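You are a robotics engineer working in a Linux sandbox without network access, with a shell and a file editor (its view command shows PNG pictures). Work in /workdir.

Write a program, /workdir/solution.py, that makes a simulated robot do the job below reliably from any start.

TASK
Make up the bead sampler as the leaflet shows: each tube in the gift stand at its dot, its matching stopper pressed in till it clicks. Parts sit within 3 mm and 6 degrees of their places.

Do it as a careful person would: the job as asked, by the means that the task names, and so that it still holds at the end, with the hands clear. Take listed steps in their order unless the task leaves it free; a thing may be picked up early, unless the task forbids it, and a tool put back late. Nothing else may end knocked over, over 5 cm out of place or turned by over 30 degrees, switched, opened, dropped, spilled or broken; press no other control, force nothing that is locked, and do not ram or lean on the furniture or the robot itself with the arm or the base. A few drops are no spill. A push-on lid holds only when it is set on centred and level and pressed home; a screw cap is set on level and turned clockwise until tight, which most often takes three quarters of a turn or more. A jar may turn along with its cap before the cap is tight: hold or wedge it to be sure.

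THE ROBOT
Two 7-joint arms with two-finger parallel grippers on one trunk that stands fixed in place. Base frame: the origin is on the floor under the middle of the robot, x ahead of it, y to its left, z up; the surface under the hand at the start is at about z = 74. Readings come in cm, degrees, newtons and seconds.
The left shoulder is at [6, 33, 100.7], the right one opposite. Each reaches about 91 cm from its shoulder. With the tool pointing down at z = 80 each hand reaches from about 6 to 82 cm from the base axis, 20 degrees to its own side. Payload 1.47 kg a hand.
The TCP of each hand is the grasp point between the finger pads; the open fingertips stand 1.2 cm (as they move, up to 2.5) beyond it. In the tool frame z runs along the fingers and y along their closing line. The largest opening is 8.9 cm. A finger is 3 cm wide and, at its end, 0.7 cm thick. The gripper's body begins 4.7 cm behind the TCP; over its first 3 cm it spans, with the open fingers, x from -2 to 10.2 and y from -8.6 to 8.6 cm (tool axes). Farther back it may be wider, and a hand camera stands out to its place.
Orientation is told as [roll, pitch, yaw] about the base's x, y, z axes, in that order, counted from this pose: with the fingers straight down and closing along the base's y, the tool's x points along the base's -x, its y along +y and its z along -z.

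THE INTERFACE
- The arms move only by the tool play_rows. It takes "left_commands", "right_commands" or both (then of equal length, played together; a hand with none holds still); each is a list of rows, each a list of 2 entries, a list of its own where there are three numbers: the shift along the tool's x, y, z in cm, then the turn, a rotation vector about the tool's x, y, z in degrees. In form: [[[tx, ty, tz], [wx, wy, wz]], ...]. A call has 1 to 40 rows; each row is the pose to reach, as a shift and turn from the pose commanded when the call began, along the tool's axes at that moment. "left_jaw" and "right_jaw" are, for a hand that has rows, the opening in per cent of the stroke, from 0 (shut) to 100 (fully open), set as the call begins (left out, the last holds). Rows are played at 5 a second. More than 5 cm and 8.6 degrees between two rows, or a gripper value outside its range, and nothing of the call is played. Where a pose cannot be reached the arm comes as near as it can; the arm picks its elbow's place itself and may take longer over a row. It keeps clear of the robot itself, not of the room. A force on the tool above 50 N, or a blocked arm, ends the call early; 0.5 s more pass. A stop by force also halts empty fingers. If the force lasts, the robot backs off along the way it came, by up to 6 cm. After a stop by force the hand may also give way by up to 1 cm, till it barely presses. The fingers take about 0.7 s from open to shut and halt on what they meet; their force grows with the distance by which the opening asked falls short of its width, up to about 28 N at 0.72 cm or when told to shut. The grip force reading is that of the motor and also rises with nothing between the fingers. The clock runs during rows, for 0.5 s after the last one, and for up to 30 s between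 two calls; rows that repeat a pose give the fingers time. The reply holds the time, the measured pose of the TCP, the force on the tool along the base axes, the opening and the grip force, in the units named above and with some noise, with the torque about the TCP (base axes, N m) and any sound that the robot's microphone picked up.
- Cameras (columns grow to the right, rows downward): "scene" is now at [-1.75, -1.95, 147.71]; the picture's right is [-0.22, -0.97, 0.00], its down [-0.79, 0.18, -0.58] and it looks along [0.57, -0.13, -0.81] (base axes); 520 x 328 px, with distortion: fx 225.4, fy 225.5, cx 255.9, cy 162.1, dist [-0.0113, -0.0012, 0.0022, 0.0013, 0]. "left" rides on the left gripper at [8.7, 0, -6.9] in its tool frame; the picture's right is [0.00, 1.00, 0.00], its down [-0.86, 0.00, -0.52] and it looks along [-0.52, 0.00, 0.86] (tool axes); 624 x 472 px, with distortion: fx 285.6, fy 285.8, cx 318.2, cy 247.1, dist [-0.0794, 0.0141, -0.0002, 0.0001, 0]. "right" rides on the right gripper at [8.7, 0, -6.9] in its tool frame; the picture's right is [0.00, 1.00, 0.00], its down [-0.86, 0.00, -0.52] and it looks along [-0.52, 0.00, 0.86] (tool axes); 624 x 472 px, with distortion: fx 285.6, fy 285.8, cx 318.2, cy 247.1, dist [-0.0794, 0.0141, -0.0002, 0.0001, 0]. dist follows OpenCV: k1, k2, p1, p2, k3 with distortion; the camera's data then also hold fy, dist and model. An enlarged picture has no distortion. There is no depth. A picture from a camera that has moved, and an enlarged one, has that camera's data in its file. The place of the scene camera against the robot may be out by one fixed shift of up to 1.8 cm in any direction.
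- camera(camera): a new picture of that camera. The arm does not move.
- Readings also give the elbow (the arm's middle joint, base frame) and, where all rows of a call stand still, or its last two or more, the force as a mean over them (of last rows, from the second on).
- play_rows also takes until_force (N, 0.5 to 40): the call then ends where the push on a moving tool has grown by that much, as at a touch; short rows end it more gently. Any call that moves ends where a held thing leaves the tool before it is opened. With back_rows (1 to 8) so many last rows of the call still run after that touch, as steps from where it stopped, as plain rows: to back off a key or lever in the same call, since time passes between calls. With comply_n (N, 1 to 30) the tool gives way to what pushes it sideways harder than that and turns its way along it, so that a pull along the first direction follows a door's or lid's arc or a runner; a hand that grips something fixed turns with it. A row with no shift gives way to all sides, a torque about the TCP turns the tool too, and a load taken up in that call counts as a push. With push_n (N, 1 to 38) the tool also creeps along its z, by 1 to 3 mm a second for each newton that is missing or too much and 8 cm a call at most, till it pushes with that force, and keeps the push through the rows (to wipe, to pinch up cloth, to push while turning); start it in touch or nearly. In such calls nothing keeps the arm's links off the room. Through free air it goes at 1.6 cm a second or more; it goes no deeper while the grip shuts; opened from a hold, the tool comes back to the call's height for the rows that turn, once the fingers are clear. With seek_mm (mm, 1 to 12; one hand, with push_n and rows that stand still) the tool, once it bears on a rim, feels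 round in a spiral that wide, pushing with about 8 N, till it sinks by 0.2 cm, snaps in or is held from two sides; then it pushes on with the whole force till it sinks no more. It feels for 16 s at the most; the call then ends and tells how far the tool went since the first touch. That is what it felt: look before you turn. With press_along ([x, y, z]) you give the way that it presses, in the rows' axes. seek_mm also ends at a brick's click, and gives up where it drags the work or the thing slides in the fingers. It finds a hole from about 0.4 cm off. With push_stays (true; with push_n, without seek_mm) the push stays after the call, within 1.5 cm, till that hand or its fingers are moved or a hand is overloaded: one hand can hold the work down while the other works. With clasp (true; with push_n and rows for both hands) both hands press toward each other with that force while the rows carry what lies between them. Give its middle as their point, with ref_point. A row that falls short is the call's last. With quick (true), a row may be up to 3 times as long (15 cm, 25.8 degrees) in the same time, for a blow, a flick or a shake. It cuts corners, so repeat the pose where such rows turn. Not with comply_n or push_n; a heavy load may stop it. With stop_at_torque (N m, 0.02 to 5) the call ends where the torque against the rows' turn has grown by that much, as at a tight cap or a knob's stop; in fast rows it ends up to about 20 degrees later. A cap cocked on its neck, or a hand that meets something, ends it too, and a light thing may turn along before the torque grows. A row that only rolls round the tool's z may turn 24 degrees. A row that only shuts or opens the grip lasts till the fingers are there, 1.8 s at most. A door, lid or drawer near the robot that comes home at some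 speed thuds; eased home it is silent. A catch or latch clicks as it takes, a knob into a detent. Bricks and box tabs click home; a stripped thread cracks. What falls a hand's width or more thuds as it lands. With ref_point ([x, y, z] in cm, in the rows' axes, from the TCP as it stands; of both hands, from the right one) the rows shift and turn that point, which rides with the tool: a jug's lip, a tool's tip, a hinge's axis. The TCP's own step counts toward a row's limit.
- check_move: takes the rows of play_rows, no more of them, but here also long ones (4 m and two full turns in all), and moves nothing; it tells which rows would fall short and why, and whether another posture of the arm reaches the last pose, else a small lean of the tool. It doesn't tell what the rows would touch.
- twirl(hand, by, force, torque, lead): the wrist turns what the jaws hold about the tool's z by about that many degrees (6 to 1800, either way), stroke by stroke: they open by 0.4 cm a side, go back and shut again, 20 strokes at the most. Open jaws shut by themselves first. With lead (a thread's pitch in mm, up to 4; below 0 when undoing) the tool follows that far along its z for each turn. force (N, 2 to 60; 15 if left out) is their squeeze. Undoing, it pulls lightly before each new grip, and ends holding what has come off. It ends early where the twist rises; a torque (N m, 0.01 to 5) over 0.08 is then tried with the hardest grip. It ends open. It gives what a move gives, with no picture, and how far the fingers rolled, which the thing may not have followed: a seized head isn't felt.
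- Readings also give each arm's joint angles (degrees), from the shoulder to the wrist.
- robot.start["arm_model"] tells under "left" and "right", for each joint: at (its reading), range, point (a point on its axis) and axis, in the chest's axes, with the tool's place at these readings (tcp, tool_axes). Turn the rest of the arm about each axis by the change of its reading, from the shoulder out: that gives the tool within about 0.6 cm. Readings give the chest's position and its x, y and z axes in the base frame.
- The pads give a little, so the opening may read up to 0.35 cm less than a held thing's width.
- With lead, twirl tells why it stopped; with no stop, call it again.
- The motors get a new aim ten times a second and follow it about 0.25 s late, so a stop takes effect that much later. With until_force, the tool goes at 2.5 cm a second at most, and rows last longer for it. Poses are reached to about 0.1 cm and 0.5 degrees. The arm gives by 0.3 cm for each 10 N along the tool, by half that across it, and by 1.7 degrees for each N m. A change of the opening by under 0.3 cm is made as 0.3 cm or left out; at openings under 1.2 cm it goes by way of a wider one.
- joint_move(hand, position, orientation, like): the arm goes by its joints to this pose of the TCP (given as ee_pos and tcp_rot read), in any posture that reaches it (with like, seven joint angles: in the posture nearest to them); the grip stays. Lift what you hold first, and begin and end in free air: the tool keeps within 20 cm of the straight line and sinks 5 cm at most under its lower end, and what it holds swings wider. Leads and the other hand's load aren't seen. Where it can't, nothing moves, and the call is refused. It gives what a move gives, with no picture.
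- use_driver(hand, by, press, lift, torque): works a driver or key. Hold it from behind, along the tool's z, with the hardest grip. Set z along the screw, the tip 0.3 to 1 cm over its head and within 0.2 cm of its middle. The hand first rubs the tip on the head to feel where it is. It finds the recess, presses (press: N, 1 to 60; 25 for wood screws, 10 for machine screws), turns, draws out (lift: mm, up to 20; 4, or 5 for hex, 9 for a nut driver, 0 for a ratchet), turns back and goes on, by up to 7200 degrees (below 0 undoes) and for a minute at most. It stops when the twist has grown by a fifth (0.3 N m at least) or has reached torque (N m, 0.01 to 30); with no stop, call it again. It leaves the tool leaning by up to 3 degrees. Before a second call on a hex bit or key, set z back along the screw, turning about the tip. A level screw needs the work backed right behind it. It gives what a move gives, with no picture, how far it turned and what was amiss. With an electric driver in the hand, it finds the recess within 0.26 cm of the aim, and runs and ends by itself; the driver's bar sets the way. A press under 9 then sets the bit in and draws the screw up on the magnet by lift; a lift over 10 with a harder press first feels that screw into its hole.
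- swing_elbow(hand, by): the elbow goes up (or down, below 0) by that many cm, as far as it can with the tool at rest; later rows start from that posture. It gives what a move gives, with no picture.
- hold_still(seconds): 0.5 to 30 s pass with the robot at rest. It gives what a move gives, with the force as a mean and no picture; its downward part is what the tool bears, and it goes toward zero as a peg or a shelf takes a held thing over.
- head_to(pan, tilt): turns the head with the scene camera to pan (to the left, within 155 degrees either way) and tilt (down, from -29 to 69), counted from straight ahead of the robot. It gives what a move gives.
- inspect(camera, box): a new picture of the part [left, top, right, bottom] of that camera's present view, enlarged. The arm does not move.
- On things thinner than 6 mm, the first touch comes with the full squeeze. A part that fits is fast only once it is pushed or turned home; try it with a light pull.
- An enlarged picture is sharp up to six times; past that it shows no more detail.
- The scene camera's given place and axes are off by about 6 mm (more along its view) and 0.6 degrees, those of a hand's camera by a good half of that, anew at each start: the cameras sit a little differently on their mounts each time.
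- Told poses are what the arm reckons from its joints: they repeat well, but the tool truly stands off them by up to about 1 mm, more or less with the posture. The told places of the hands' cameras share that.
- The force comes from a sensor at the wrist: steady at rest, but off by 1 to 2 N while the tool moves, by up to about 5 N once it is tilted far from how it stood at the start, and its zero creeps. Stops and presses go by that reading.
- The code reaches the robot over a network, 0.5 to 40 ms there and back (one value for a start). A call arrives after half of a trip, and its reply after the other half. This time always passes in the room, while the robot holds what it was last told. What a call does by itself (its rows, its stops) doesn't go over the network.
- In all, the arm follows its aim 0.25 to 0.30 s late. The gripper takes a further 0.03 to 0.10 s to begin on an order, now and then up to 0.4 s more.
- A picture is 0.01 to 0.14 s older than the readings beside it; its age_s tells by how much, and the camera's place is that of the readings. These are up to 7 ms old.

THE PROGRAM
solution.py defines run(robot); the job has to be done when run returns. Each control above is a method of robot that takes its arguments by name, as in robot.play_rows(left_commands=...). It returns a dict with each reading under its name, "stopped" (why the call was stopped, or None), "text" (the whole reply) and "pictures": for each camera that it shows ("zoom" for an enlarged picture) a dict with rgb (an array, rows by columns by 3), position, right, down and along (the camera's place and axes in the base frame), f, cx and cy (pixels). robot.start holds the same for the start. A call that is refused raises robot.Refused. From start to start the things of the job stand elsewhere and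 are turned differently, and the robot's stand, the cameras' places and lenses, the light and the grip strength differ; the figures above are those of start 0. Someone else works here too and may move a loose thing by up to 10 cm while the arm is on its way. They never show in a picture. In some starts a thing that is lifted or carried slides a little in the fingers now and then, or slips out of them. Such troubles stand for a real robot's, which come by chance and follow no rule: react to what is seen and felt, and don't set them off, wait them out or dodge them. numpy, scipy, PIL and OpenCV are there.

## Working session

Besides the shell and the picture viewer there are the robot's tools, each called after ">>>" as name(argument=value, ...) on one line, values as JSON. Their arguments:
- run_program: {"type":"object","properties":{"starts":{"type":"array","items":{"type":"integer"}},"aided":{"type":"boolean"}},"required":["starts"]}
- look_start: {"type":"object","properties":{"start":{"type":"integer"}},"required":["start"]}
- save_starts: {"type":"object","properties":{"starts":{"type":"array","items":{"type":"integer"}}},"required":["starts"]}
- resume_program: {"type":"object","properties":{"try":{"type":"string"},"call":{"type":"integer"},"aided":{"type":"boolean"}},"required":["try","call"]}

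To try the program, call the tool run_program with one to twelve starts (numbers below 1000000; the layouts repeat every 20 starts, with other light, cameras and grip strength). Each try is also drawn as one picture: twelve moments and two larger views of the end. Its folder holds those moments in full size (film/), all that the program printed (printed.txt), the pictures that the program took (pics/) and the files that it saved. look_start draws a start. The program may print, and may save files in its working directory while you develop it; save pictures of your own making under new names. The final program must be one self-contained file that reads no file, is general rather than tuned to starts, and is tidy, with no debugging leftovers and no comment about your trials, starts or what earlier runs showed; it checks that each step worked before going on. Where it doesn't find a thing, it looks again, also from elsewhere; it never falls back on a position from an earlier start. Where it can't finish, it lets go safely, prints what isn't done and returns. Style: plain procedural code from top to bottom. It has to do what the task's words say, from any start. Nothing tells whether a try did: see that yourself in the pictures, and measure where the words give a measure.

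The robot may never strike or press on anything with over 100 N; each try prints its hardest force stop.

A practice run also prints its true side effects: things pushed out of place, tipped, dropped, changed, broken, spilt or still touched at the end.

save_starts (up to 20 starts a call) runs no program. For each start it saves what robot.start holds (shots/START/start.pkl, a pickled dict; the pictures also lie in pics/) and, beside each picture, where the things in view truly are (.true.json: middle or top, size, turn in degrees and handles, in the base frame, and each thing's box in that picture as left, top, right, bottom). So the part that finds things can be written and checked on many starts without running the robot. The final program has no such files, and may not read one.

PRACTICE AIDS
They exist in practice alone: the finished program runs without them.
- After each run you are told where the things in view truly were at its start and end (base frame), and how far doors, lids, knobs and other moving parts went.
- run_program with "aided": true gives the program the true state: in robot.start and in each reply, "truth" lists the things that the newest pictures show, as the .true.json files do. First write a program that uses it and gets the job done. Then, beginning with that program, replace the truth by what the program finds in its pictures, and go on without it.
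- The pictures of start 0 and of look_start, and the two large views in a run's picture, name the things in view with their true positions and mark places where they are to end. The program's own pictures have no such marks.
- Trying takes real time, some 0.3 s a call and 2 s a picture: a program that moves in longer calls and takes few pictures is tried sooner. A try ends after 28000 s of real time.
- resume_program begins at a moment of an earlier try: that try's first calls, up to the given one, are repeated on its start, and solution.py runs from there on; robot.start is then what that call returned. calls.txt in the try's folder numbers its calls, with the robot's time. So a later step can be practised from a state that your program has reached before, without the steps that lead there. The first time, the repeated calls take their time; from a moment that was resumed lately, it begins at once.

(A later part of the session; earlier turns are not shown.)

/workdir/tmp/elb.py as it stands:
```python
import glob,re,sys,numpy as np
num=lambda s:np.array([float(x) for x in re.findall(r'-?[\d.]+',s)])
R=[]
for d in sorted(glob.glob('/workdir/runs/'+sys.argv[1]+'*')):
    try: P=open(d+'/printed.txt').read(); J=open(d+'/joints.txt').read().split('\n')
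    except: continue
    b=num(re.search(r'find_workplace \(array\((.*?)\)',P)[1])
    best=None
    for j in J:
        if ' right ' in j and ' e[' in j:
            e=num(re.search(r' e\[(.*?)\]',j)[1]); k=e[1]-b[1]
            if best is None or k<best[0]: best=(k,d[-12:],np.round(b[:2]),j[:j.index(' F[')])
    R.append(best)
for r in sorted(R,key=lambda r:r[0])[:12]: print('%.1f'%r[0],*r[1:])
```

```bash
cd /workdir && sh build.sh final && cmp solution.py tmp/final_049.py; cat src/d_plan.py; cat src/z_dev.py
```

```text
# ---------------------------------------------------------------- planning

def box_points(xs, ys, zs, pitch):
    sides = [np.linspace(a, b, int(abs(b - a) / pitch) + 2) for a, b in (xs, ys, zs)]
    return np.stack(np.meshgrid(*sides), -1).reshape(-1, 3)


def hand_points(gap):
    """Points on the fingers, and on the rest of the hand and wrist, in the tool frame."""
    inner = gap / 2
    pad = np.vstack([box_points((-1.5, 1.5), (inner, inner + 0.7), (-1.5, 2.5), 0.75),
                     box_points((-0.8, 0.8), (inner + 1.35, inner + 1.35), (-1.5, 1.6), 0.8)])
    rest = [box_points((-1.3, 1.3), (inner + out, inner + out), (back, back), 0.9)
            for out, back in ((0.7, -1.6), (1.7, -1.8), (2.8, -2.8), (4.0, -3.5), (5.2, -4.2))]
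    rest += [box_points((-2.1, 2.1), (0, 5.3), (-4.7, -4.7), 1.1),
             box_points((3.0, 6.3), (0, 1.6), (-4.9, -4.9), 1.2),
             box_points((-3.0, 3.0), (0, 5.3), (-12, -8), 2.0),
             box_points((-5.7, -5.7), (0, 1.5), (-12.5, -8.4), 1.5),
             box_points((7.3, 9.5), (0, 1.5), (-7.4, -6.2), 1.2),
             box_points((11.0, 11.0), (0, 1.5), (-10, -8.2), 1.5),
             box_points((-5.0, 5.0), (0, 5.0), (-30, -17), 5.0)]
    return [np.vstack([half, half * (1, -1, 1)]) for half in (pad - retreat(gap - 1.3) * UP, np.vstack(rest))]


def fixtures():
    """The holders and the stand, as rows of x, y, yaw, half length, half width, rounding, top."""
    stand = state["stand"]
    rows = [(*holder[:2], state["board"][2], 2.0, 2.0, 0, HOLDER_Z) for holder in holders()]
    return rows + [(*stand, 3.9, 11.5, 0, DOT_Z), (*placed(stand, (HOLE_X, 0, 0))[:2], stand[2], 2.0, 11.5, 0, STAND_Z)]


def prisms(without):
    """All that stands on the table but for one part, as such rows."""
    rows = fixtures()
    for key, part in state["parts"].items():
        if key != without:
            half, radius, axis = HALF[part["kind"]], WIDTH[part["kind"]] / 2, part["axis"]
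            level = np.hypot(axis[0], axis[1])
            rows.append((*part["centre"][:2], np.degrees(np.arctan2(axis[1], axis[0])), half * level, 0, radius,
                         part["centre"][2] + half * abs(axis[2]) + radius * level))
    return np.array(rows)


def prism_distance(points, rows):
    """The least distance from the points to these things; below zero for a point inside one."""
    offset = points[:, None, :2] - rows[:, :2]
    cos, sin = np.cos(np.radians(rows[:, 2])), np.sin(np.radians(rows[:, 2]))
    along = abs(offset[..., 0] * cos + offset[..., 1] * sin) - rows[:, 3]
    across = abs(offset[..., 1] * cos - offset[..., 0] * sin) - rows[:, 4]
    beside = np.hypot(along.clip(0), across.clip(0)) + np.maximum(along, across).clip(None, 0) - rows[:, 5]
    above = points[:, None, 2] - rows[:, 6]
    return (np.hypot(beside.clip(0), above.clip(0)) + np.maximum(beside, above).clip(None, 0)).min()


def clearance(pose, points, rows):
    """How far the hand stays from all things; the fingertips may come closer to the table, the wall needs more."""
    axes = tool_axes(*pose[1:])
    fingers, rest = (pose[0] + cloud @ axes.T for cloud in points)
    every = np.vstack([fingers, rest])
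    floors = np.array([(*state["board"], *BOARD_HALF, 0, BOARD_Z), (0, 0, 0, 500, 500, 0, TABLE_Z)])
    wall = WALL_ASIDE + every[:, 1] - state["board"][1]
    return min(prism_distance(every, rows), 6 * prism_distance(fingers, floors),
               prism_distance(rest, floors) - 0.3, leaflet_distance(every).min() - 1.0, wall.min() / 6)


def arm_posture(hand, pose):
    """The arm's stretch and the angles of its three wrist joints at a pose, with the elbow up."""
    axes = tool_axes(*pose[1:])
    flange = pose[0] - FLANGE_BACK * axes[:, 2] - shoulder(hand)
    wrist = flange
    for _ in range(3):
        stretch = np.linalg.norm(wrist)
        cos = np.clip((stretch ** 2 + FOREARM ** 2 - UPPER_ARM ** 2) / (2 * stretch * FOREARM), -1, 1)
        azimuth, dip = np.degrees([np.arctan2(wrist[1], wrist[0]), np.arcsin(wrist[2] / stretch) - np.arccos(cos)])
        forearm, under = direction(azimuth + np.zeros(2), dip - FOREARM_KINK - np.array([0, 90])) @ axes
        wrist = flange - WRIST_OFFSET * axes[:, :2] @ unit(forearm[:2])
    roll = np.arccos(np.clip(under[2] / np.hypot(*forearm[:2]), -1, 1))
    return np.linalg.norm(wrist), *np.degrees([roll, np.arccos(forearm[2]), abs(np.arctan2(forearm[1], forearm[0]))])


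def strain(hand, pose):
    """0 for an easy pose, more towards the limits of the arm and towards a straight wrist; None if beyond."""
    stretch, roll, bend, twist = arm_posture(hand, pose)
    wound = abs(SIDE[hand] * (pose[1] - bearing(hand, pose[0])) - 180)
    if not 15 < stretch < 63.3 or roll > 105 or not 14 < bend < 125 or twist > 160 or wound > 170:
        return None
    return max(0.0, stretch - 59) / 4 + max(0.0, twist - 130) / 30 + max(0.0, 22 - bend) / 8 + max(0.0, roll - 75) / 30


def alike(pose, other):
    return int(np.linalg.norm(pose[0] - other[0]) < 2.5 and np.hypot(pose[1] - other[1], pose[2] - other[2]) < 25)


def failures(pose):
    return sum(alike(pose, failed) for failed in state["failed"])


def pose_cost(hand, pose, points, rows):
    """What speaks against working at this pose; None if it will not do."""
    strains = [strain(hand, pose), strain(hand, raised(pose, max(0.0, CLEAR_Z + 6 - pose[0][2])))]
    room = -1 if None in strains else clearance(pose, points, rows)
    if room < 0.25:
        return None
    return max(strains) + 4 * max(0.0, 1.1 - room) + failures(pose)


def headings(hand, step=15):
    return SIDE[hand] * np.arange(-30.0, 331.0, step)


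def held_as(pose, centre, axis):
    """A part's place in the hand: its centre's x and z, and its axis's angle from the tool's -z to its x."""
    axes = tool_axes(*pose[1:])
    inside, along = axes.T @ (centre - pose[0]), axes.T @ axis
    return np.array([inside[0], inside[2], np.degrees(np.arctan2(along[0], -along[2]))])


def lean_for(hold, tip):
    return (hold[2] - tip + 180) % 360 - 180


def pose_for(hold, centre, heading, tip=0.0):
    """The tool pose that puts a held part's centre there, its axis tipped that far from upright."""
    lean = lean_for(hold, tip)
    return centre - tool_axes(heading, lean) @ (hold[0], 0.0, hold[1]), heading, lean


def can_turn(hold, tip=0.0):
    """Whether the hand can lean far enough to bring a part so held to that tip from upright."""
    return LEANS[0] - 2 < lean_for(hold, tip) < LEANS[-1] + 2


def open_gap(span):
    return span + 1.3


def grip_point(part):
    return part["centre"] + GRIP_AT[part["kind"]] * part["axis"]


def eye_at(hand, pose):
    return pose[0] + tool_axes(*pose[1:]) @ state["lens"][hand][0]


def grasps(hand, part, lean):
    """The clear grasps of a part at one lean, as (cost, pose), the best first."""
    kind, axis = part["kind"], part["axis"]
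    options = headings(hand)
    if abs(axis[2]) < 0.995:
        options = np.degrees(np.arctan2(axis[1], axis[0])) + np.arange(-540.0, 541.0, 180.0)
    points, rows = hand_points(open_gap(WIDTH[kind])), prisms((kind, part["colour"]))
    found = []
    for heading in options:
        for across, depth, extra in PAD_SPOTS[kind]:
            pose = grip_point(part) - tool_axes(heading, lean) @ (across, 0.0, depth), heading, lean
            if strain(hand, pose) is None:
                break
            cost = pose_cost(hand, pose, points, rows)
            if cost is not None:
                hidden = 2 * hidden_share(eye_at(hand, pose), part)
                found.append((cost + extra + hidden + abs(SIDE[hand] * heading - 80) / 600, pose))
                if cost < 0.3:
                    break
    return sorted(found, key=lambda option: option[0])


def placings(hand, part, hold, centre, tip=0.0):
    """The clear poses that put a held part at the centre, as (cost, pose), the best first."""
    points, rows = hand_points(WIDTH[part["kind"]] + 0.9), prisms((part["kind"], part["colour"]))
    if part["kind"] == "stopper":
        rows = rows[(np.linalg.norm(rows[:, :2] - centre[:2], axis=1) > 0.6) | (rows[:, 6] < MOUTH_Z - 1)]
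    found = []
    for heading in headings(hand):
        pose = pose_for(hold, centre, heading, tip)
        cost = pose_cost(hand, pose, points, rows)
        if cost is not None:
            found.append((cost + abs(SIDE[hand] * heading - 90) / 300, pose))
    return sorted(found, key=lambda option: option[0])


def seat_of(part):
    """Where the part's centre has to end."""
    return placed(state["stand"], (HOLE_X, ROW[state["order"].index(part["colour"])], SEAT_Z[part["kind"]]))


def is_on_a_tube(part):
    return part["kind"] == "stopper" and part["centre"][2] > MOUTH_Z - 1.3


def hang_of(part):
    """How far a load may reach below the TCP; a stopper that is taken from a tube may bring that along."""
    if not part:
        return 0.0
    return 10.5 if is_on_a_tube(part) else 7.5 if part["kind"] == "tube" else 4.0


def nearer_hand(point):
    return "left" if point[1] > state["board"][1] else "right"


def first_that_works(plans, part):
    """The cheapest (cost, hand, grasp, placing) whose whole way the robot can follow.

    Plans that resemble one which it can't follow move down the list."""
    for _ in range(min(30, len(plans))):
        (_, hand, grasp, placing), *plans = sorted(plans, key=lambda plan: plan[0])
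        take_turn(hand)
        if can_follow(hand, route(hand, tool_pose(hand), grasp) + route(hand, grasp, placing, hang_of(part))):
            return hand, grasp, placing
        plans = [(cost + 0.4 * (plan[0] == hand) * (alike(plan[1], grasp) + alike(plan[2], placing)), *plan)
                 for cost, *plan in plans]
    return None


def plan_to_seat(part):
    """A hand, a grasp and a placing that bring the part straight to its seat, or None."""
    plans = []
    for lean in sorted(LEANS, key=abs):
        for hand in SIDE:
            extra = abs(lean) / 12 + (hand != nearer_hand(part["centre"]))
            if plans and extra > min(plan[0] for plan in plans) + 1.5:
                continue
            for grasp_cost, grasp in grasps(hand, part, lean)[:3]:
                hold = held_as(grasp, part["centre"], part["axis"])
                if can_turn(hold):
                    for cost, placing in placings(hand, part, hold, seat_of(part))[:8]:
                        plans.append((extra + grasp_cost + cost + abs(hold[2]) / 12 + seen_end_on(part, hold)
                                      + abs(placing[1] - grasp[1]) / 300, hand, grasp, placing))
    return first_that_works(plans, part)


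def free_places(hand):
    """Spots spread over the board with room all round, those in front of the stand on this hand's side first."""
    grid = placed(state["board"], box_points((-10.5, 10.5), (-29, 29), (BOARD_Z, BOARD_Z), 3.0)[::2])
    rows, handy = prisms(None), placed(state["board"], (-6.0, SIDE[hand] * 15.0, BOARD_Z))
    room = np.array([min(6.0, prism_distance(spot[None], rows)) for spot in grid])
    found = []
    for k in np.argsort(np.linalg.norm(grid - handy, axis=1) - 6 * room):
        if room[k] > 3.0 and all(distance_across(grid[k], [spot]) > 4.5 for spot in found + state["blocked"][-4:]):
            found.append(grid[k])
    return found[:12]


def can_be_stood_up(part, spot, axis):
    """Whether a part that comes to lie at the spot, along that axis, can be taken so as to turn it upright."""
    laid = {**part, "centre": spot + WIDTH[part["kind"]] / 2 * UP, "axis": unit(axis * (1, 1, 0))}
    return any(can_turn(held_as(grasp, laid["centre"], laid["axis"])) and cost < 2.0
               for hand in SIDE for cost, grasp in grasps(hand, laid, -30.0))


def set_downs(hand, part, hold, tips):
    """Clear poses that set a held part down on the board at one of these tips, as (cost, pose), the best first."""
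    found = []
    for spot, tip in itertools.product(free_places(hand), [tip for tip in tips if can_turn(hold, tip)]):
        for drop in (0.0, 0.25, 0.5, 1.0):
            centre = spot + (lowest_point(part["kind"], np.cos(np.radians(tip))) + drop) * UP
            options = placings(hand, part, hold, centre, tip)
            for cost, pose in options[:10]:
                awkward = tip % 180 and not can_be_stood_up(part, spot, tool_axes(*pose[1:]) @ held_axis(hold[2]))
                found.append((cost + 3 * drop + abs(pose[2]) / 40 + 3 * bool(awkward), pose))
            if options:
                break
        if sum(cost < 3 for cost, _ in found) >= 6:
            break
    return sorted(found, key=lambda option: option[0])


def plan_to_turn(part):
    """A hand, a grasp and a placing that leave the part handier: stood up or else laid down; or None."""
    for tips in [(TOPPLING, -TOPPLING), (180.0,)] if part["axis"][2] < -0.7 else [(0.0,), (90.0, -90.0)]:
        for hand in sorted(SIDE, key=lambda hand: hand != nearer_hand(part["centre"])):
            options = [(cost + abs(lean) / 40, grasp) for lean in LEANS for cost, grasp in grasps(hand, part, lean)[:2]]
            plans = []
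            for grasp_cost, grasp in sorted(options, key=lambda option: option[0]):
                hold = held_as(grasp, part["centre"], part["axis"])
                if len(plans) < 12:
                    plans += [(grasp_cost + cost, hand, grasp, placing)
                              for cost, placing in set_downs(hand, part, hold, tips)[:3]]
            plan = first_that_works(plans, part)
            if plan:
                return plan
    return None


def span_of(part, heading):
    """The part's width along the closing line of a hand at that heading."""
    rise = part["axis"] @ direction(heading + 90.0, 0.0)
    return lowest_point(part["kind"], rise) + lowest_point(part["kind"], -rise)


def odd_grasps(hand, part):
    """Clear grasps of a part anywhere on its body and on the pads, as (cost, pose), the best first."""
    kind, axis = part["kind"], part["axis"]
    rows, found = prisms((kind, part["colour"])), []
    along = np.degrees(np.arctan2(axis[1], axis[0]))
    for turned in range(-450, 451, 90 if kind == "tube" else 30):
        heading, span = along + turned, span_of(part, along + turned)
        points = hand_points(open_gap(span))
        places = (0.0, -2.4, 2.4) if kind == "tube" and turned % 180 == 0 else (0.0,)
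        for place, lean, across in itertools.product(places, LEANS[1::2], (0.0, 0.6, -0.6, 1.1, -1.1)):
            point = part["centre"] + place * axis
            pose = point - tool_axes(heading, lean) @ (across, 0.0, 2.1 - retreat(span)), heading, lean
            cost = pose_cost(hand, pose, points, rows)
            if cost is not None:
                found.append((cost + abs(across) + abs(lean) / 20 + 1.5 * (turned % 90 > 0), pose))
    return sorted(found, key=lambda option: option[0])


def plan_to_shift(part):
    """A hand, a grasp and a placing that take a part out of a corner to a free spot, just as it lies; or None."""
    rows, plans = prisms((part["kind"], part["colour"])), []
    for hand in SIDE:
        centres = np.array(free_places(hand)) + (lowest_point(part["kind"], part["axis"][2]) + 0.1) * UP
        for grasp_cost, grasp in odd_grasps(hand, part)[:12]:
            points = hand_points(open_gap(span_of(part, grasp[1])))
            for rank, centre in enumerate(centres):
                placing = grasp[0] + centre - part["centre"], *grasp[1:]
                cost = pose_cost(hand, placing, points, rows)
                room = prism_distance(np.array(ends_of({**part, "centre": centre})), rows)
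                if cost is not None and room > 2.0:
                    plans.append((grasp_cost + cost + rank / 4, hand, grasp, placing))
    return first_that_works(plans, part)


def best_plan(part, patient):
    """The most direct plan whose poses have not failed twice, else the one that has failed least, with its planner.

    With patience, a part is stood up first, rather than seated by a hand that leans far."""
    plans = []
    for planner in (plan_to_seat, plan_to_turn, plan_to_shift):
        plan = planner(part)
        if plan:
            _, grasp, placing = plan
            leaning = planner is plan_to_seat and abs(placing[2]) > SEATING_LEAN[part["kind"]]
            plans.append((max(failures(grasp), failures(placing), 2 * (leaning and patient)), planner, *plan))
            if plans[-1][0] < 2:
                break
    if not plans:
        raise Trouble("no hand has a clear way to it")
    return min(plans, key=lambda plan: plan[0])[1:]


# ---- DEV
import time as _t, pickle as _p, traceback as _tb
np.set_printoptions(precision=2, suppress=True, linewidth=200)
_N=[0]; _T={}; _LOG=[]; _J=[]
def _d(x):
    if isinstance(x,dict) and 'kind' in x: return f"{x['colour']} {x['kind']} {x['centre']} ax{x['axis']} o{x.get('outline',0):.2f} t{x.get('tint',0):.2f} m{merit(x) if 'tint' in x else 0:.2f}"
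    if isinstance(x,tuple): return '('+', '.join(_d(y) for y in x)+')'
    if isinstance(x,float): return '%.2f'%x
    return str(x)
_call=call
def call(name,**a):
    r=_call(name,**a); _N[0]+=1
    t=r.get('truth') or []
    for x in (t['things'] if isinstance(t,dict) else t):
        if isinstance(x,dict) and 'name' in x: _T[x['name']]=(x.get('centre'),x.get('tilt'))
    h='left' if 'left_commands' in a or a.get('hand')=='left' else 'right'
    if name in('play_rows','joint_move','swing_elbow'): _J.append('#%d %s %s n%d %s j%s e%s F%s g%.2f'%(_N[0],name[:5],h,len(a.get(h+'_commands',[])),_d(tool_pose(h)),np.round(read(h,'joint angles')),np.round(read(h,'elbow')),read(h,'wrist_force'),read(h,'finger_gap')))
    if name=='check_move': _J.append('#%d check %s'%(_N[0],r['text'][:300].replace('\n',' ')))
    if r.get('stopped') and 'until_force' not in a: print('      #%d stop'%_N[0],name,r['stopped'])
    if 'heard' in r.get('text','') : print('      #%d'%_N[0],r['text'][r['text'].index('heard'):][:60].replace('\n',' '))
    return r
_mv=make_view
def make_view(camera,picture):
    v=_mv(camera,picture); v['n']=_N[0]
    _LOG.append(dict(n=_N[0],hand=camera,frame=v.get('tool'),gap=float(read(camera,'finger_gap')) if camera in SIDE else 0,by=[f.name for f in _tb.extract_stack()[-5:-1]],
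        state={k:_p.loads(_p.dumps(state[k])) for k in state if k not in('robot','reading')}))
    return v
def _wrap(name,show):
    f=globals()[name]
    def g(*a,**k):
        t=_t.process_time(); r=f(*a,**k); s=show(r,*a)
        if s is not None: print('  #%d %.0fs %s'%(_N[0],state['reading']['time'],name),s,'[%.1f]'%(_t.process_time()-t))
        return r
    globals()[name]=g
import sys as _s
_wrap('find_workplace',lambda r:(state['board'],state['leaflet']))
_wrap('find_stand',lambda r,v:(state['stand'],''.join(c[0] for c in state['order'])))
_wrap('calibrate',lambda r,h,v:(state['mount'][h],state['stand']))
_wrap('search_views',lambda r,*a:_d(r))
_wrap('look_into',lambda r,p:_d(r)+(' TRUE %s'%(_T.get(p['colour']+(' bead tube' if p['kind']=='tube' else ' stopper')),) if _T else ''))
_wrap('closest_fit',lambda r,*a:None if merit(r)>0.6 else _d(r))
_wrap('refit',lambda r,*a:_s._getframe(3).f_code.co_name+' '+_d(r) if _s._getframe(3).f_code.co_name in('pick_up','see_opening','seat_part','check_work') else None)
_wrap('fit_hold',lambda r,v,p,h:f"{h} -> {held_as(tool_pose(v['camera']),r['centre'],r['axis'])} y{(r['centre']-v['tool'][0])@v['tool'][1][:,1]:.2f} o{r['outline']:.2f}")
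_wrap('see_opening',lambda r,v,p,f:_d(None if r is None else r-seat_of(p)))
_wrap('plan_to_seat',lambda r,p:_d(r))
_wrap('plan_to_turn',lambda r,p:_d(r))
_wrap('plan_to_shift',lambda r,p:_d(r))
_wrap('lower',lambda r,h,g,*a:f"{r} {read(h,'ee_pos')-g[0]} F{read(h,'wrist_force')}")
_wrap('press',lambda r,h,*a:f"{r} {read(h,'ee_pos')} F{read(h,'wrist_force')}")
_A=[]
def _rec(name):
    f=globals()[name]
    def g(v,*a):
        r=f(v,*a); _A.append((name,_s._getframe(1).f_code.co_name,[x['n'] for x in v] if isinstance(v,list) else v['n'],a,r)); return r
    globals()[name]=g
for _n in('refit','fit_hold','fit_hole'): _rec(_n)
import resource as _res
_run=run
def run(robot):
    try: _run(robot)
    except Exception: print(_tb.format_exc()); raise
    finally: _p.dump(_LOG,open('log.pkl','wb')); _p.dump(_A,open('fits.pkl','wb')); open('joints.txt','w').write('\n'.join(_J))
    print('cpu %.0f mem %d'%(_t.process_time(),_res.getrusage(0).ru_maxrss/1000)); print(' '*3000)
_move=move
def move(hand,*goals,**k):
    a=tool_pose(hand); j=read(hand,'joint angles')
    try: return _move(hand,*goals,**k)
    except Trouble:
        print('      #%d MOVE'%_N[0],_d(a),j,'->',[_d(g) for g in goals],'got',_d(tool_pose(hand)),read(hand,'tcp_rot'),read(hand,'joint angles'),read(hand,'elbow'),state['reading'].get('text','')[:200].split('time')[0]); raise
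```

```bash
cd /workdir && sed -n 140,553p src/e_work.py
```

```text
        hand, centre, views = nearer_hand(part["centre"]), part["centre"], []
        for pose in close_viewpoints(hand, part):
            travel(hand, pose, gap=STROKE)
            views.append(look_closely(hand, centre, HALF[part["kind"]] + 2.2))
        part = closest_fit(views, part)
        if merit(part) < 0.35 or np.linalg.norm(part["centre"] - centre) < 1.5:
            break
    return part


def if_sure(part):
    return part if part and merit(part) > 0.6 and part["tint"] > 0.2 else None


def is_at_seat(part):
    """Nothing but the seat holds a part upright at this height, this near to it."""
    offset = part["centre"] - seat_of(part)
    return np.linalg.norm(offset[:2]) < 1.4 and abs(offset[2]) < 0.7 and part["axis"][2] > 0.95


def wide_views(around):
    """Ever wider searches: round that point, round the stand, over the board, and over the table."""
    if around is not None:
        hand, views = nearer_hand(around), []
        for aside, heading in ((7.0, 30.0), (-7.0, 30.0), (0.0, 120.0), (0.0, 210.0)):
            travel(hand, viewpoint(hand, around, 100.0, SIDE[hand] * heading, aside), gap=STROKE)
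            views.append(look(hand))
        yield views
    yield look_at_stand()
    for looks in (SURVEY, WIDER_SURVEY):
        for hand in sorted(SIDE, key=lambda hand: hand != state["busy"]):
            yield look_over(hand, looks)


def hunt(kind, colour, around, ruled_out):
    """Searches for a part and checks each sighting from close by; gives a sure one, else a fair one, else None."""
    fair = []
    for views in wide_views(around):
        for _ in range(3):
            guess = search_views(views, kind, colour, ruled_out)
            if not guess:
                break
            part = attempt(look_into, guess)
            if if_sure(part):
                return part
            if part and merit(part) > 0.4 and part["tint"] > 0.35:
                fair.append(part)
            ruled_out = [*ruled_out, guess["centre"]]
    return max(fair, key=merit, default=None)


def locate(kind, colour, setbacks):
    """The part as two close views show it.

    It is searched for if it is not where it was, or if what was taken for it has brought three setbacks there.
    Where a stopper sits on a tube, but away from its seat, the stand may have moved."""
    last = state["parts"].get((kind, colour))
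    doubted = [place for place in setbacks if sum(distance_across(place, [other]) < 1.5 for other in setbacks) >= 3]
    in_doubt = last and doubted and distance_across(last["centre"], doubted) < 1.5
    part = last and not in_doubt and if_sure(attempt(look_into, last))
    if not part:
        note(kind, colour, None)
        part = hunt(kind, colour, last and last["centre"], doubted) or in_doubt and if_sure(attempt(look_into, last))
    note(kind, colour, part)
    if part and is_on_a_tube(part) and not is_at_seat(part):
        look_at_stand()
    return part


# ---------------------------------------------------------------- handling the parts

def holds(hand):
    return read(hand, "finger_gap") > 1.0


def in_hand(hand):
    """The held part where it is expected to be now."""
    position, axes = tool_frame(hand)
    hold = state["held"]["hold"]
    return {**state["held"], "centre": position + axes @ (hold[0], 0.0, hold[1]), "axis": axes @ held_axis(hold[2])}


def reach_for(hand, grasp, span):
    move(hand, raised(grasp, 5.0), gap=open_gap(span))
    if lower(hand, grasp, 3.0, 0.5) and read(hand, "ee_pos")[2] > grasp[0][2] + 0.3:
        raise Trouble("the hand touched something on its way down")


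def pick_up(hand, part, grasp):
    """Takes the part; from above and between the fingers it checks that it is still there, unless it is hidden."""
    width = WIDTH[part["kind"]]
    travel(hand, raised(grasp, 6.0), gap=open_gap(width) + 1.0)
    view = look_closely(hand, ends_of(part), 2.4)
    seen = refit([view], part, 0.2, 0.02, 1.0) if hidden_share(view["position"], part) < 0.4 else part
    shift = seen["centre"] - part["centre"]
    if merit(seen) < 0.5 * min(1.0, merit(part)) or np.linalg.norm(shift) > 0.6:
        raise Trouble("it is no longer where it was")
    reach_for(hand, (grasp[0] + shift, *grasp[1:]), width)
    hold = held_as(tool_pose(hand), seen["centre"], seen["axis"])
    view = look_closely(hand, ends_of(seen), 2.0)
    if hidden_share(view["position"], seen) < 0.4:
        near = fit_hold(view, part, hold)
        if near["outline"] < 0.5 and near["tint"] < 0.1 or distance_across(grip_point(near), [grip_point(seen)]) > 0.6:
            raise Trouble("it is not between the fingers")
    if not -0.6 < set_fingers(hand, 0.0) - width < 0.4:
        set_fingers(hand, open_gap(width))
        raise Trouble("the fingers missed it")
    state["held"] = {**part, "hold": hold, "tries": 0}


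def pick_up_anyhow(hand, part, grasp):
    """Takes the part by an odd grasp, in which it may turn."""
    span = span_of(part, grasp[1])
    travel(hand, raised(grasp, 6.0), gap=open_gap(span))
    reach_for(hand, grasp, span)
    set_fingers(hand, 0.0)
    if not holds(hand):
        raise Trouble("the fingers missed it")
    state["held"] = {**part, "hold": held_as(grasp, part["centre"], UP), "tries": 0}


def check_hold(hand, view):
    """Notes where the view shows the held part in the hand, and gives it as seen."""
    seen = fit_hold(view, state["held"], state["held"]["hold"])
    if not holds(hand) or seen["outline"] < 0.5:
        raise Trouble("it is not in the fingers as it was")
    state["held"]["hold"] = held_as(tool_pose(hand), seen["centre"], seen["axis"])
    return seen


def pose_to_aim_from(hand, placing, opening):
    """A pose over the placing from which the camera sees the opening past the held part."""
    part, hold = state["held"], state["held"]["hold"]
    centre = opening.copy()
    centre[2] = MOUTH_Z + HALF[part["kind"]] + (1.6 if part["kind"] == "tube" else 3.1)
    for turned, tip in ((0, 0), (0, -10), (0, -20), (0, 15), (20, 0), (-20, 0), (40, 0), (-40, 0)):
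        position, heading, lean = pose_for(hold, centre, placing[1] + turned, tip)
        axes, towards_camera = tool_axes(heading, lean), -direction(heading, 0.0)
        eye = eye_at(hand, (position, heading, lean))
        rims = centre + np.outer((-1, 1), HALF[part["kind"]] * axes @ held_axis(hold[2]))
        rims += WIDTH[part["kind"]] / 2 * towards_camera
        shadows = eye + (rims - eye) * (opening[2] - eye[2]) / (rims[:, 2:] - eye[2])
        shift = max(0.0, 1.6 + ((shadows - opening) @ towards_camera).max())
        pose = position - shift * towards_camera, heading, lean
        if strain(hand, pose) is not None:
            return pose
    raise Trouble("the hand cannot reach a place to aim from")


def see_opening(view, part, stand_is_fresh):
    """Where the part's centre has to go, as the view shows its hole or its tube; or None."""
    seat = seat_of(part)
    if part["kind"] == "stopper":
        tube = refit([view], at_seat("tube", part["colour"]), 0.25, 0.01)
        found = tube["centre"] if tube["outline"] > 0.45 and (stand_is_fresh or tube["tint"] > 0.08) else None
    else:
        tints = [sample(colour_map(view, "stopper", colour), project(view, dot_of(colour) + 0.3 * circle(8)[0])).mean()
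                 for colour in COLOURS]
        found = fit_hole(view, np.r_[seat[:2], STAND_Z]) if stand_is_fresh or max(tints) > 0.3 else None
    if found is None or distance_across(found, [seat]) > 0.9:
        return None
    return np.r_[found[:2], seat[2]]


def take_aim(hand, placing):
    """The pose that seats the held part, from one picture that shows both the part and its opening."""
    part = state["held"]
    for stand_is_fresh in (False, True):
        if stand_is_fresh:
            look_at_stand()
            options = placings(hand, part, part["hold"], seat_of(part))
            placing = next((pose for _, pose in options[:6] if can_follow(hand, [raised(pose, 9.0), pose])), placing)
        opening = np.r_[seat_of(part)[:2], STAND_Z if part["kind"] == "tube" else MOUTH_Z]
        travel(hand, pose_to_aim_from(hand, placing, opening), hang=hang_of(part))
        view = look_closely(hand, ends_of(in_hand(hand)) + list(opening + 2.5 * circle(4)[0]), 1.6)
        check_hold(hand, view)
        seat = see_opening(view, part, stand_is_fresh)
        if seat is not None:
            return pose_for(part["hold"], seat, placing[1])
    state["done"].discard(("tube", part["colour"]))
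    raise Trouble("its opening is not to be seen")


def feed_in(hand, placing):
    """Lowers the held part into its opening; where it lands on the rim, the hand aims again."""
    depth = STAND_Z - HOLE_FLOOR_Z if state["held"]["kind"] == "tube" else 0.9
    for length, azimuth in NUDGES:
        placing = take_aim(hand, placing)
        goal = placing[0] + length * direction(azimuth, 0.0), placing[1], placing[2]
        move(hand, raised(goal, read(hand, "ee_pos")[2] - goal[0][2]), raised(goal, depth + 1.0))
        move(hand, raised(goal, depth + 0.4))
        unloaded = read(hand, "wrist_force")
        touched = lower(hand, raised(goal, -0.45), 3.0)
        if not holds(hand):
            raise Trouble("it slipped out")
        if touched and read(hand, "ee_pos")[2] - goal[0][2] < 0.6 * depth:
            return unloaded
        move(hand, raised(tool_pose(hand), depth + 1.5))
    raise Trouble("it does not go into its opening")


def press(hand, force, unloaded):
    """Presses straight down and tells whether the stopper clicked.

    The arm springs sideways as the load comes off, so that is done in steps that keep the hand over the tube."""
    start, axes = tool_frame(hand)
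    reply = play(hand, STILL * 8, push_n=float(np.clip(force + unloaded[2], 5, 38)), comply_n=1,
                 press_along=(axes.T @ -UP).tolist())
    for _ in range(9):
        load = read(hand, "wrist_force") - unloaded
        if load[2] < 2.5:
            break
        shift = (start - read(hand, "ee_pos") + 0.04 * load).clip(-0.5, 0.5)
        shift[2] = min(load[2], max(4.0, load[2] / 2.5)) / 16
        play(hand, [[(axes.T @ shift).tolist(), [0, 0, 0]]] * 2)
    return "snap" in reply["text"]


def let_go(hand):
    """Opens the fingers a little and lifts them off the part."""
    part, state["held"] = in_hand(hand), None
    note(part["kind"], part["colour"], part)
    set_fingers(hand, read(hand, "finger_gap") + 0.95)
    move(hand, raised(tool_pose(hand), 6.0))


def seat_part(hand, placing):
    """Puts the held part into its seat, notes where the stand is by that, and looks whether the part sits there."""
    key = state["held"]["kind"], state["held"]["colour"]
    unloaded = feed_in(hand, placing)
    clicked = key[0] == "stopper" and press(hand, 23.0, unloaded)
    state["stand"] = state["stand"] + (in_hand(hand)["centre"] - seat_of(state["held"])) * (1, 1, 0)
    let_go(hand)
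    if clicked:
        state["clicked"].add(key)
    part = at_seat(*key)
    note(*key, part)
    seen = refit([look_closely(hand, ends_of(part), 2.4)], part, 0.2, 0.05)
    if seen["outline"] < 0.5 or not is_at_seat(seen):
        raise Trouble("it is not seen in its seat")
    if clicked or key[0] == "tube":
        state["done"].add(key)


def press_with_fingertips(part):
    """Presses a stopper that sits loose in its tube with the shut fingers."""
    key, top = (part["kind"], part["colour"]), part["centre"] + HALF["stopper"] * UP
    points, rows = hand_points(0.0), prisms(key)
    options = []
    for hand in SIDE:
        for lean in (0.0, 10.0, 20.0, 30.0):
            for heading in headings(hand):
                pose = top - tool_axes(heading, lean) @ (-1.2 * (lean > 0), 0.0, 2.45), heading, lean
                cost = pose_cost(hand, pose, points, rows)
                if cost is not None:
                    cost += lean / 8 + (hand != state["busy"]) + abs(abs(heading) - 90) / 300
                    options.append((cost, hand, pose, pose))
    plan = first_that_works(options, None)
    if not plan:
        raise Trouble("no hand has a clear way to press it")
    hand, pose, _ = plan
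    travel(hand, raised(pose, 4.0), gap=0.0)
    move(hand, raised(pose, 1.0))
    unloaded = read(hand, "wrist_force")
    clicked = lower(hand, raised(pose, -0.8), 3.0) and press(hand, 31.0, unloaded)
    move(hand, raised(tool_pose(hand), 5.0))
    if not clicked:
        raise Trouble("it did not click")
    state["clicked"].add(key)


def set_down(hand, placing, by_sight=True):
    """Lowers the held part till it touches, and lets go of it; by feel alone if it is not seen as expected."""
    part = state["held"]
    tip = part["hold"][2] - placing[2]
    centre = placing[0] + tool_axes(*placing[1:]) @ (part["hold"][0], 0.0, part["hold"][1])
    travel(hand, raised(placing, 4.0), hang=hang_of(part))
    if by_sight and attempt(check_hold, hand, look_closely(hand, ends_of(in_hand(hand)), 2.0)):
        placing = pose_for(part["hold"], centre, placing[1], tip)
        move(hand, raised(placing, 1.2))
    lower(hand, raised(placing, -1.5), 2.5)
    let_go(hand)


def put_aside(hand, part):
    """Sets the held part down on a free spot: upright, else lying; where that fails twice, just as it hangs."""
    hang = hang_of(part)
    part["tries"] += 1
    for tips in ((0.0,), (90.0, -90.0, 180.0)) if part["tries"] <= 2 else ():
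        for _, placing in set_downs(hand, part, part["hold"], tips):
            if can_follow(hand, route(hand, tool_pose(hand), placing, hang)):
                set_down(hand, placing)
                return
    for spot in free_places(hand):
        lowest = spot + 2.0 * UP, SIDE[hand] * 90.0, 0.0
        if can_follow(hand, route(hand, tool_pose(hand), lowest, hang)):
            travel(hand, raised(lowest, 12.0), hang=hang)
            lower(hand, lowest, 2.5)
            let_go(hand)
            return
    raise Trouble("there is no place to set it down")


def recover():
    """After trouble: notes a part that was lost, takes the hand clear, and sets down a part that it holds."""
    hand, part = state["busy"], state["held"]
    if hand is None:
        return
    if part and not holds(hand):
        lost, state["held"] = in_hand(hand), None
        if distance_across(lost["centre"], [seat_of(part)]) < 2.0:
            lost = at_seat(part["kind"], part["colour"])
        else:
            lost["centre"][2] = floor_under(lost["centre"]) + HALF[part["kind"]]
        note(part["kind"], part["colour"], lost)
    attempt(lift, hand, CLEAR_Z + max(3.0, hang_of(state["held"])))
    park(hand)
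    if state["held"]:
        put_aside(hand, part)


def advance(part, poses, patient):
    """Takes the part to its seat, or else a step towards that; poses gets the grasp and the placing."""
    planner, hand, *poses[:] = best_plan(part, patient)
    if planner is plan_to_shift:
        pick_up_anyhow(hand, part, poses[0])
    else:
        pick_up(hand, part, poses[0])
    if planner is plan_to_seat:
        seat_part(hand, poses[1])
    else:
        set_down(hand, poses[1], by_sight=planner is plan_to_turn)
        state["failed"].append(poses[1])


def missing(kind):
    return [colour for colour in state["order"] if (kind, colour) not in state["done"]]


def check_work():
    """Looks at the stand; a tube or stopper that is not seen in its seat counts as not done."""
    views = look_at_stand()
    for colour in COLOURS:
        key = "tube" if colour in missing("stopper") else "stopper", colour
        if key in state["done"]:
            part = at_seat(*key)
            seen = refit(showing(views, part) or views, part, 0.2, 0.1)
            if merit(seen) < 0.4 or not is_at_seat(seen):
                print(f"The {colour} {key[0]} needs a closer look.")
                state["done"].discard(key)


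def work_on(kind, colour):
    """Brings one part to its seat, by as many steps and attempts as that takes."""
    key, setbacks = (kind, colour), []
    for step in range(10):
        part, poses = None, []
        try:
            if state["held"]:
                recover()
            if step in (3, 6):
                check_work()
            if kind == "stopper" and colour in missing("tube"):
                work_on("tube", colour)
                if colour in missing("tube"):
                    return
            part = locate(kind, colour, setbacks)
            if not part:
                print(f"The {colour} {kind} is not to be found.")
                return
            if is_at_seat(part):
                if kind == "stopper" and key not in state["clicked"]:
                    press_with_fingertips(part)
                state["done"].add(key)
            else:
                state["clicked"].discard(key)
                advance(part, poses, step < 6)
            if key in state["done"]:
                return
        except Trouble as trouble:
            print(f"The {colour} {kind}: {trouble}.")
            setbacks += [part["centre"]] if part and not state["held"] else []
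            state["failed"] += poses if state["held"] and holds(state["busy"]) else poses[:1]
            attempt(recover)


def run(robot):
    """Finds all things, seats the tubes, presses the stoppers in, and takes the hands clear."""
    state.update(robot=robot, reading=robot.start, busy=None, held=None, order=COLOURS, parts={},
                 done=set(), clicked=set(), failed=[], blocked=[],
                 white={}, lens={}, mount={name: np.zeros(6) for name in ("scene", *SIDE)})
    for hand in SIDE:
        position, axes = tool_frame(hand)
        picture = robot.start["pictures"][hand]
        state["lens"][hand] = (axes.T @ (picture["position"] - position),
                               np.array([picture[name] for name in ("right", "down", "along")]) @ axes)
    try:
        find_everything()
        for kind, way in (("tube", -1), ("stopper", 1)):
            for rounds_left in (2, 1, 0):
                for colour in missing(kind)[::way]:
                    work_on(kind, colour)
                if rounds_left:
                    attempt(check_work)
                if not missing(kind):
                    break
    except Trouble as trouble:
        print(f"Giving up: {trouble}.")
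    if state["held"]:
        attempt(recover)
    if state["busy"]:
        attempt(park, state["busy"])
    undone = [f"{colour} {kind}" for kind in HALF for colour in missing(kind)]
    print("Not done: " + ", ".join(undone) + "." if undone else "The bead sampler is made up.")
```

View /workdir/runs/052_start2019/film.png

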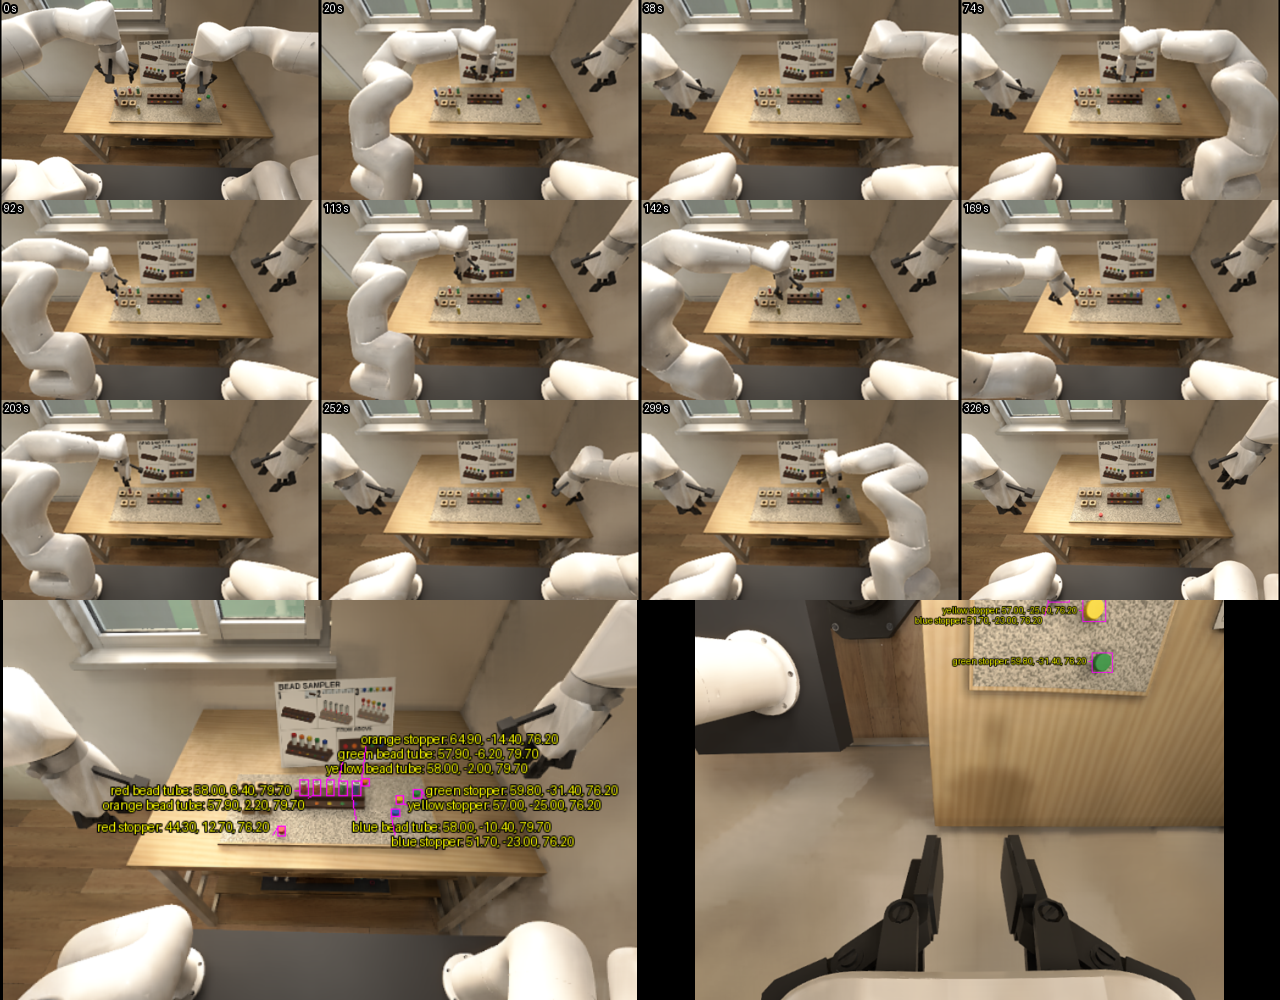

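```bash
cd /workdir && grep -l "blocked (" runs/*/printed.txt | while read f; do echo $f; grep "blocked (" $f | cut -c1-220 | head -3; done; echo; python3 tmp/elb.py 04; ls runs | sed 's/_.*//' | uniq -c | tr '\n' ' '
```

```text
runs/004_start19/printed.txt
 3.6 [36.35, -35.81, 105.27] [0.0, -0.1, 0.1] F [0.0, 0.0, -0.1] T [0.01, -0.01, 0.01] gap 8.87 0.1 stop stopped in row 7 (right hand): the arm was blocked (forearm on something outside); the commanded pose is now the me
 18.7 [39.48, -31.96, 104.02] [0.3, -0.4, 0.4] F [0.0, -0.2, -0.5] T [0.03, -0.01, 0.01] gap 8.87 0.0 stop stopped in row 12 (right hand): the arm was blocked (forearm on something outside); the commanded pose is now the
runs/028_start129/printed.txt
      #152 stop play_rows stopped in row 13 (left hand): the arm was blocked (arm near the robot's body); the commanded pose is now the measured one
The blue tube: the left hand stopped: stopped in row 13 (left hand): the arm was blocked (arm near the robot's body); the commanded pose is now the measured one.
runs/032_start146/printed.txt
      #2 stop joint_move stopped (right hand): the arm was blocked (forearm on something outside); the commanded pose is now the measured one
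Looking again: the right hand stopped: stopped (right hand): the arm was blocked (forearm on something outside); the commanded pose is now the measured one.
      #4 stop joint_move stopped (right hand): the arm was blocked (forearm on something outside); the commanded pose is now the measured one
runs/037_start223/printed.txt
      #352 stop play_rows stopped in row 14 (right hand): the arm was blocked (forearm on something outside); the commanded pose is now the measured one
Trouble: the right hand stopped: stopped in row 14 (right hand): the arm was blocked (forearm on something outside); the commanded pose is now the measured one.
      #447 stop play_rows stopped in row 13 (right hand): the arm was blocked (forearm on something outside); the commanded pose is now the measured one
runs/050_start2019/printed.txt
Trouble: the right hand stopped: stopped in row 3 (right hand): the arm was blocked (forearm on something outside); the commanded pose is now the measured one.
runs/052_start2019/printed.txt
stopped in row 3 (right hand): the arm was blocked (forearm on something outside); the commanded pose is now the measured one

-40.8 041_start318 [50.  5.] #241 play_ right n12 ([ 57.86 -25.28  84.55], -90.20, -0.20) j[-22.  22.  33. 113. -16.  49. -70.] e[ 21. -36. 126.]
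-39.9 041_start301 [55. -0.] #3 swing right n0 ([ 43.6  -15.61 104.81], 0.00, -0.20) j[  76.  -19.  -44.  117.  -13.   77. -144.] e[  8. -40. 130.]
-39.3 045_start349 [47. -5.] #272 play_ right n20 ([ 55.9  -20.8   81.75], -75.21, 61.80) j[ -34.   44.   31.  102.   38.   70. -134.] e[ 27. -44. 119.]
-38.1 040_start272 [45. -7.] #656 play_ right n23 ([ 37.86 -21.68  81.99], -89.74, 96.47) j[ -32.   40.    7.  134.   64.   95. -173.] e[ 26. -45. 120.]
-37.1 047_start426 [65. -9.] #296 play_ right n21 ([ 39.97 -42.06 109.94], -90.00, 0.00) j[ 46. -37. -42. 117. -24.  92. -80.] e[ -2. -46. 126.]
-37.0 45_start1009 [45. -2.] #3 swing right n0 ([ 43.5  -15.79 103.07], 0.10, 0.00) j[  73.  -18.  -42.  120.  -12.   74. -145.] e[  8. -39. 130.]
-37.0 46_start1009 [45. -2.] #3 swing right n0 ([ 43.5  -15.79 103.07], 0.10, 0.00) j[  73.  -18.  -42.  120.  -12.   74. -145.] e[  8. -39. 130.]
-36.9 040_start266 [64. -9.] #947 play_ right n20 ([ 67.75 -22.58  91.01], -89.93, 66.50) j[ -37.   50.   40.   84.   39.   69. -116.] e[ 28. -46. 116.]
-36.2 045_start329 [44.  0.] #25 play_ right n8 ([ 34.49 -22.91 100.98], -30.20, 0.10) j[  14.  -35.    5.  141.    3.   74. -133.] e[ -6. -36. 128.]
-35.4 045_start309 [45. -3.] #452 play_ right n19 ([ 39.8  -42.08 110.01], -90.10, 0.20) j[ 17. -28. -24. 119. -11.  87. -94.] e[ -2. -38. 129.]
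-35.2 048_start443 [45. -3.] #412 play_ right n9 ([ 23.06 -13.55 100.97], -14.90, -0.10) j[  21.  -48.   20.  146.   15.   80. -133.] e[-12. -38. 124.]
-35.1 047_start424 [54. -6.] #2 swing right n0 ([ 40.44 -22.39 106.04], 0.10, 0.00) j[  49.  -26.  -25.  124.  -11.   80. -152.] e[  2. -41. 129.]
      1 002       1 004       1 005       1 006       1 007       1 008       1 009       8 010       2 011       1 012       1 013       1 014       4 015       1 016       1 017       2 018      12 019       5 020       6 021       3 022       1 023       1 024       1 025       6 026       1 027       6 028       1 029       1 030       6 031       6 032       1 033       6 034       6 035       6 036       6 037       6 038       6 039       4 040       6 041       6 042       6 043       1 044       4 045       4 046       6 047       2 048       6 049       6 050       1 051       1 052 
```

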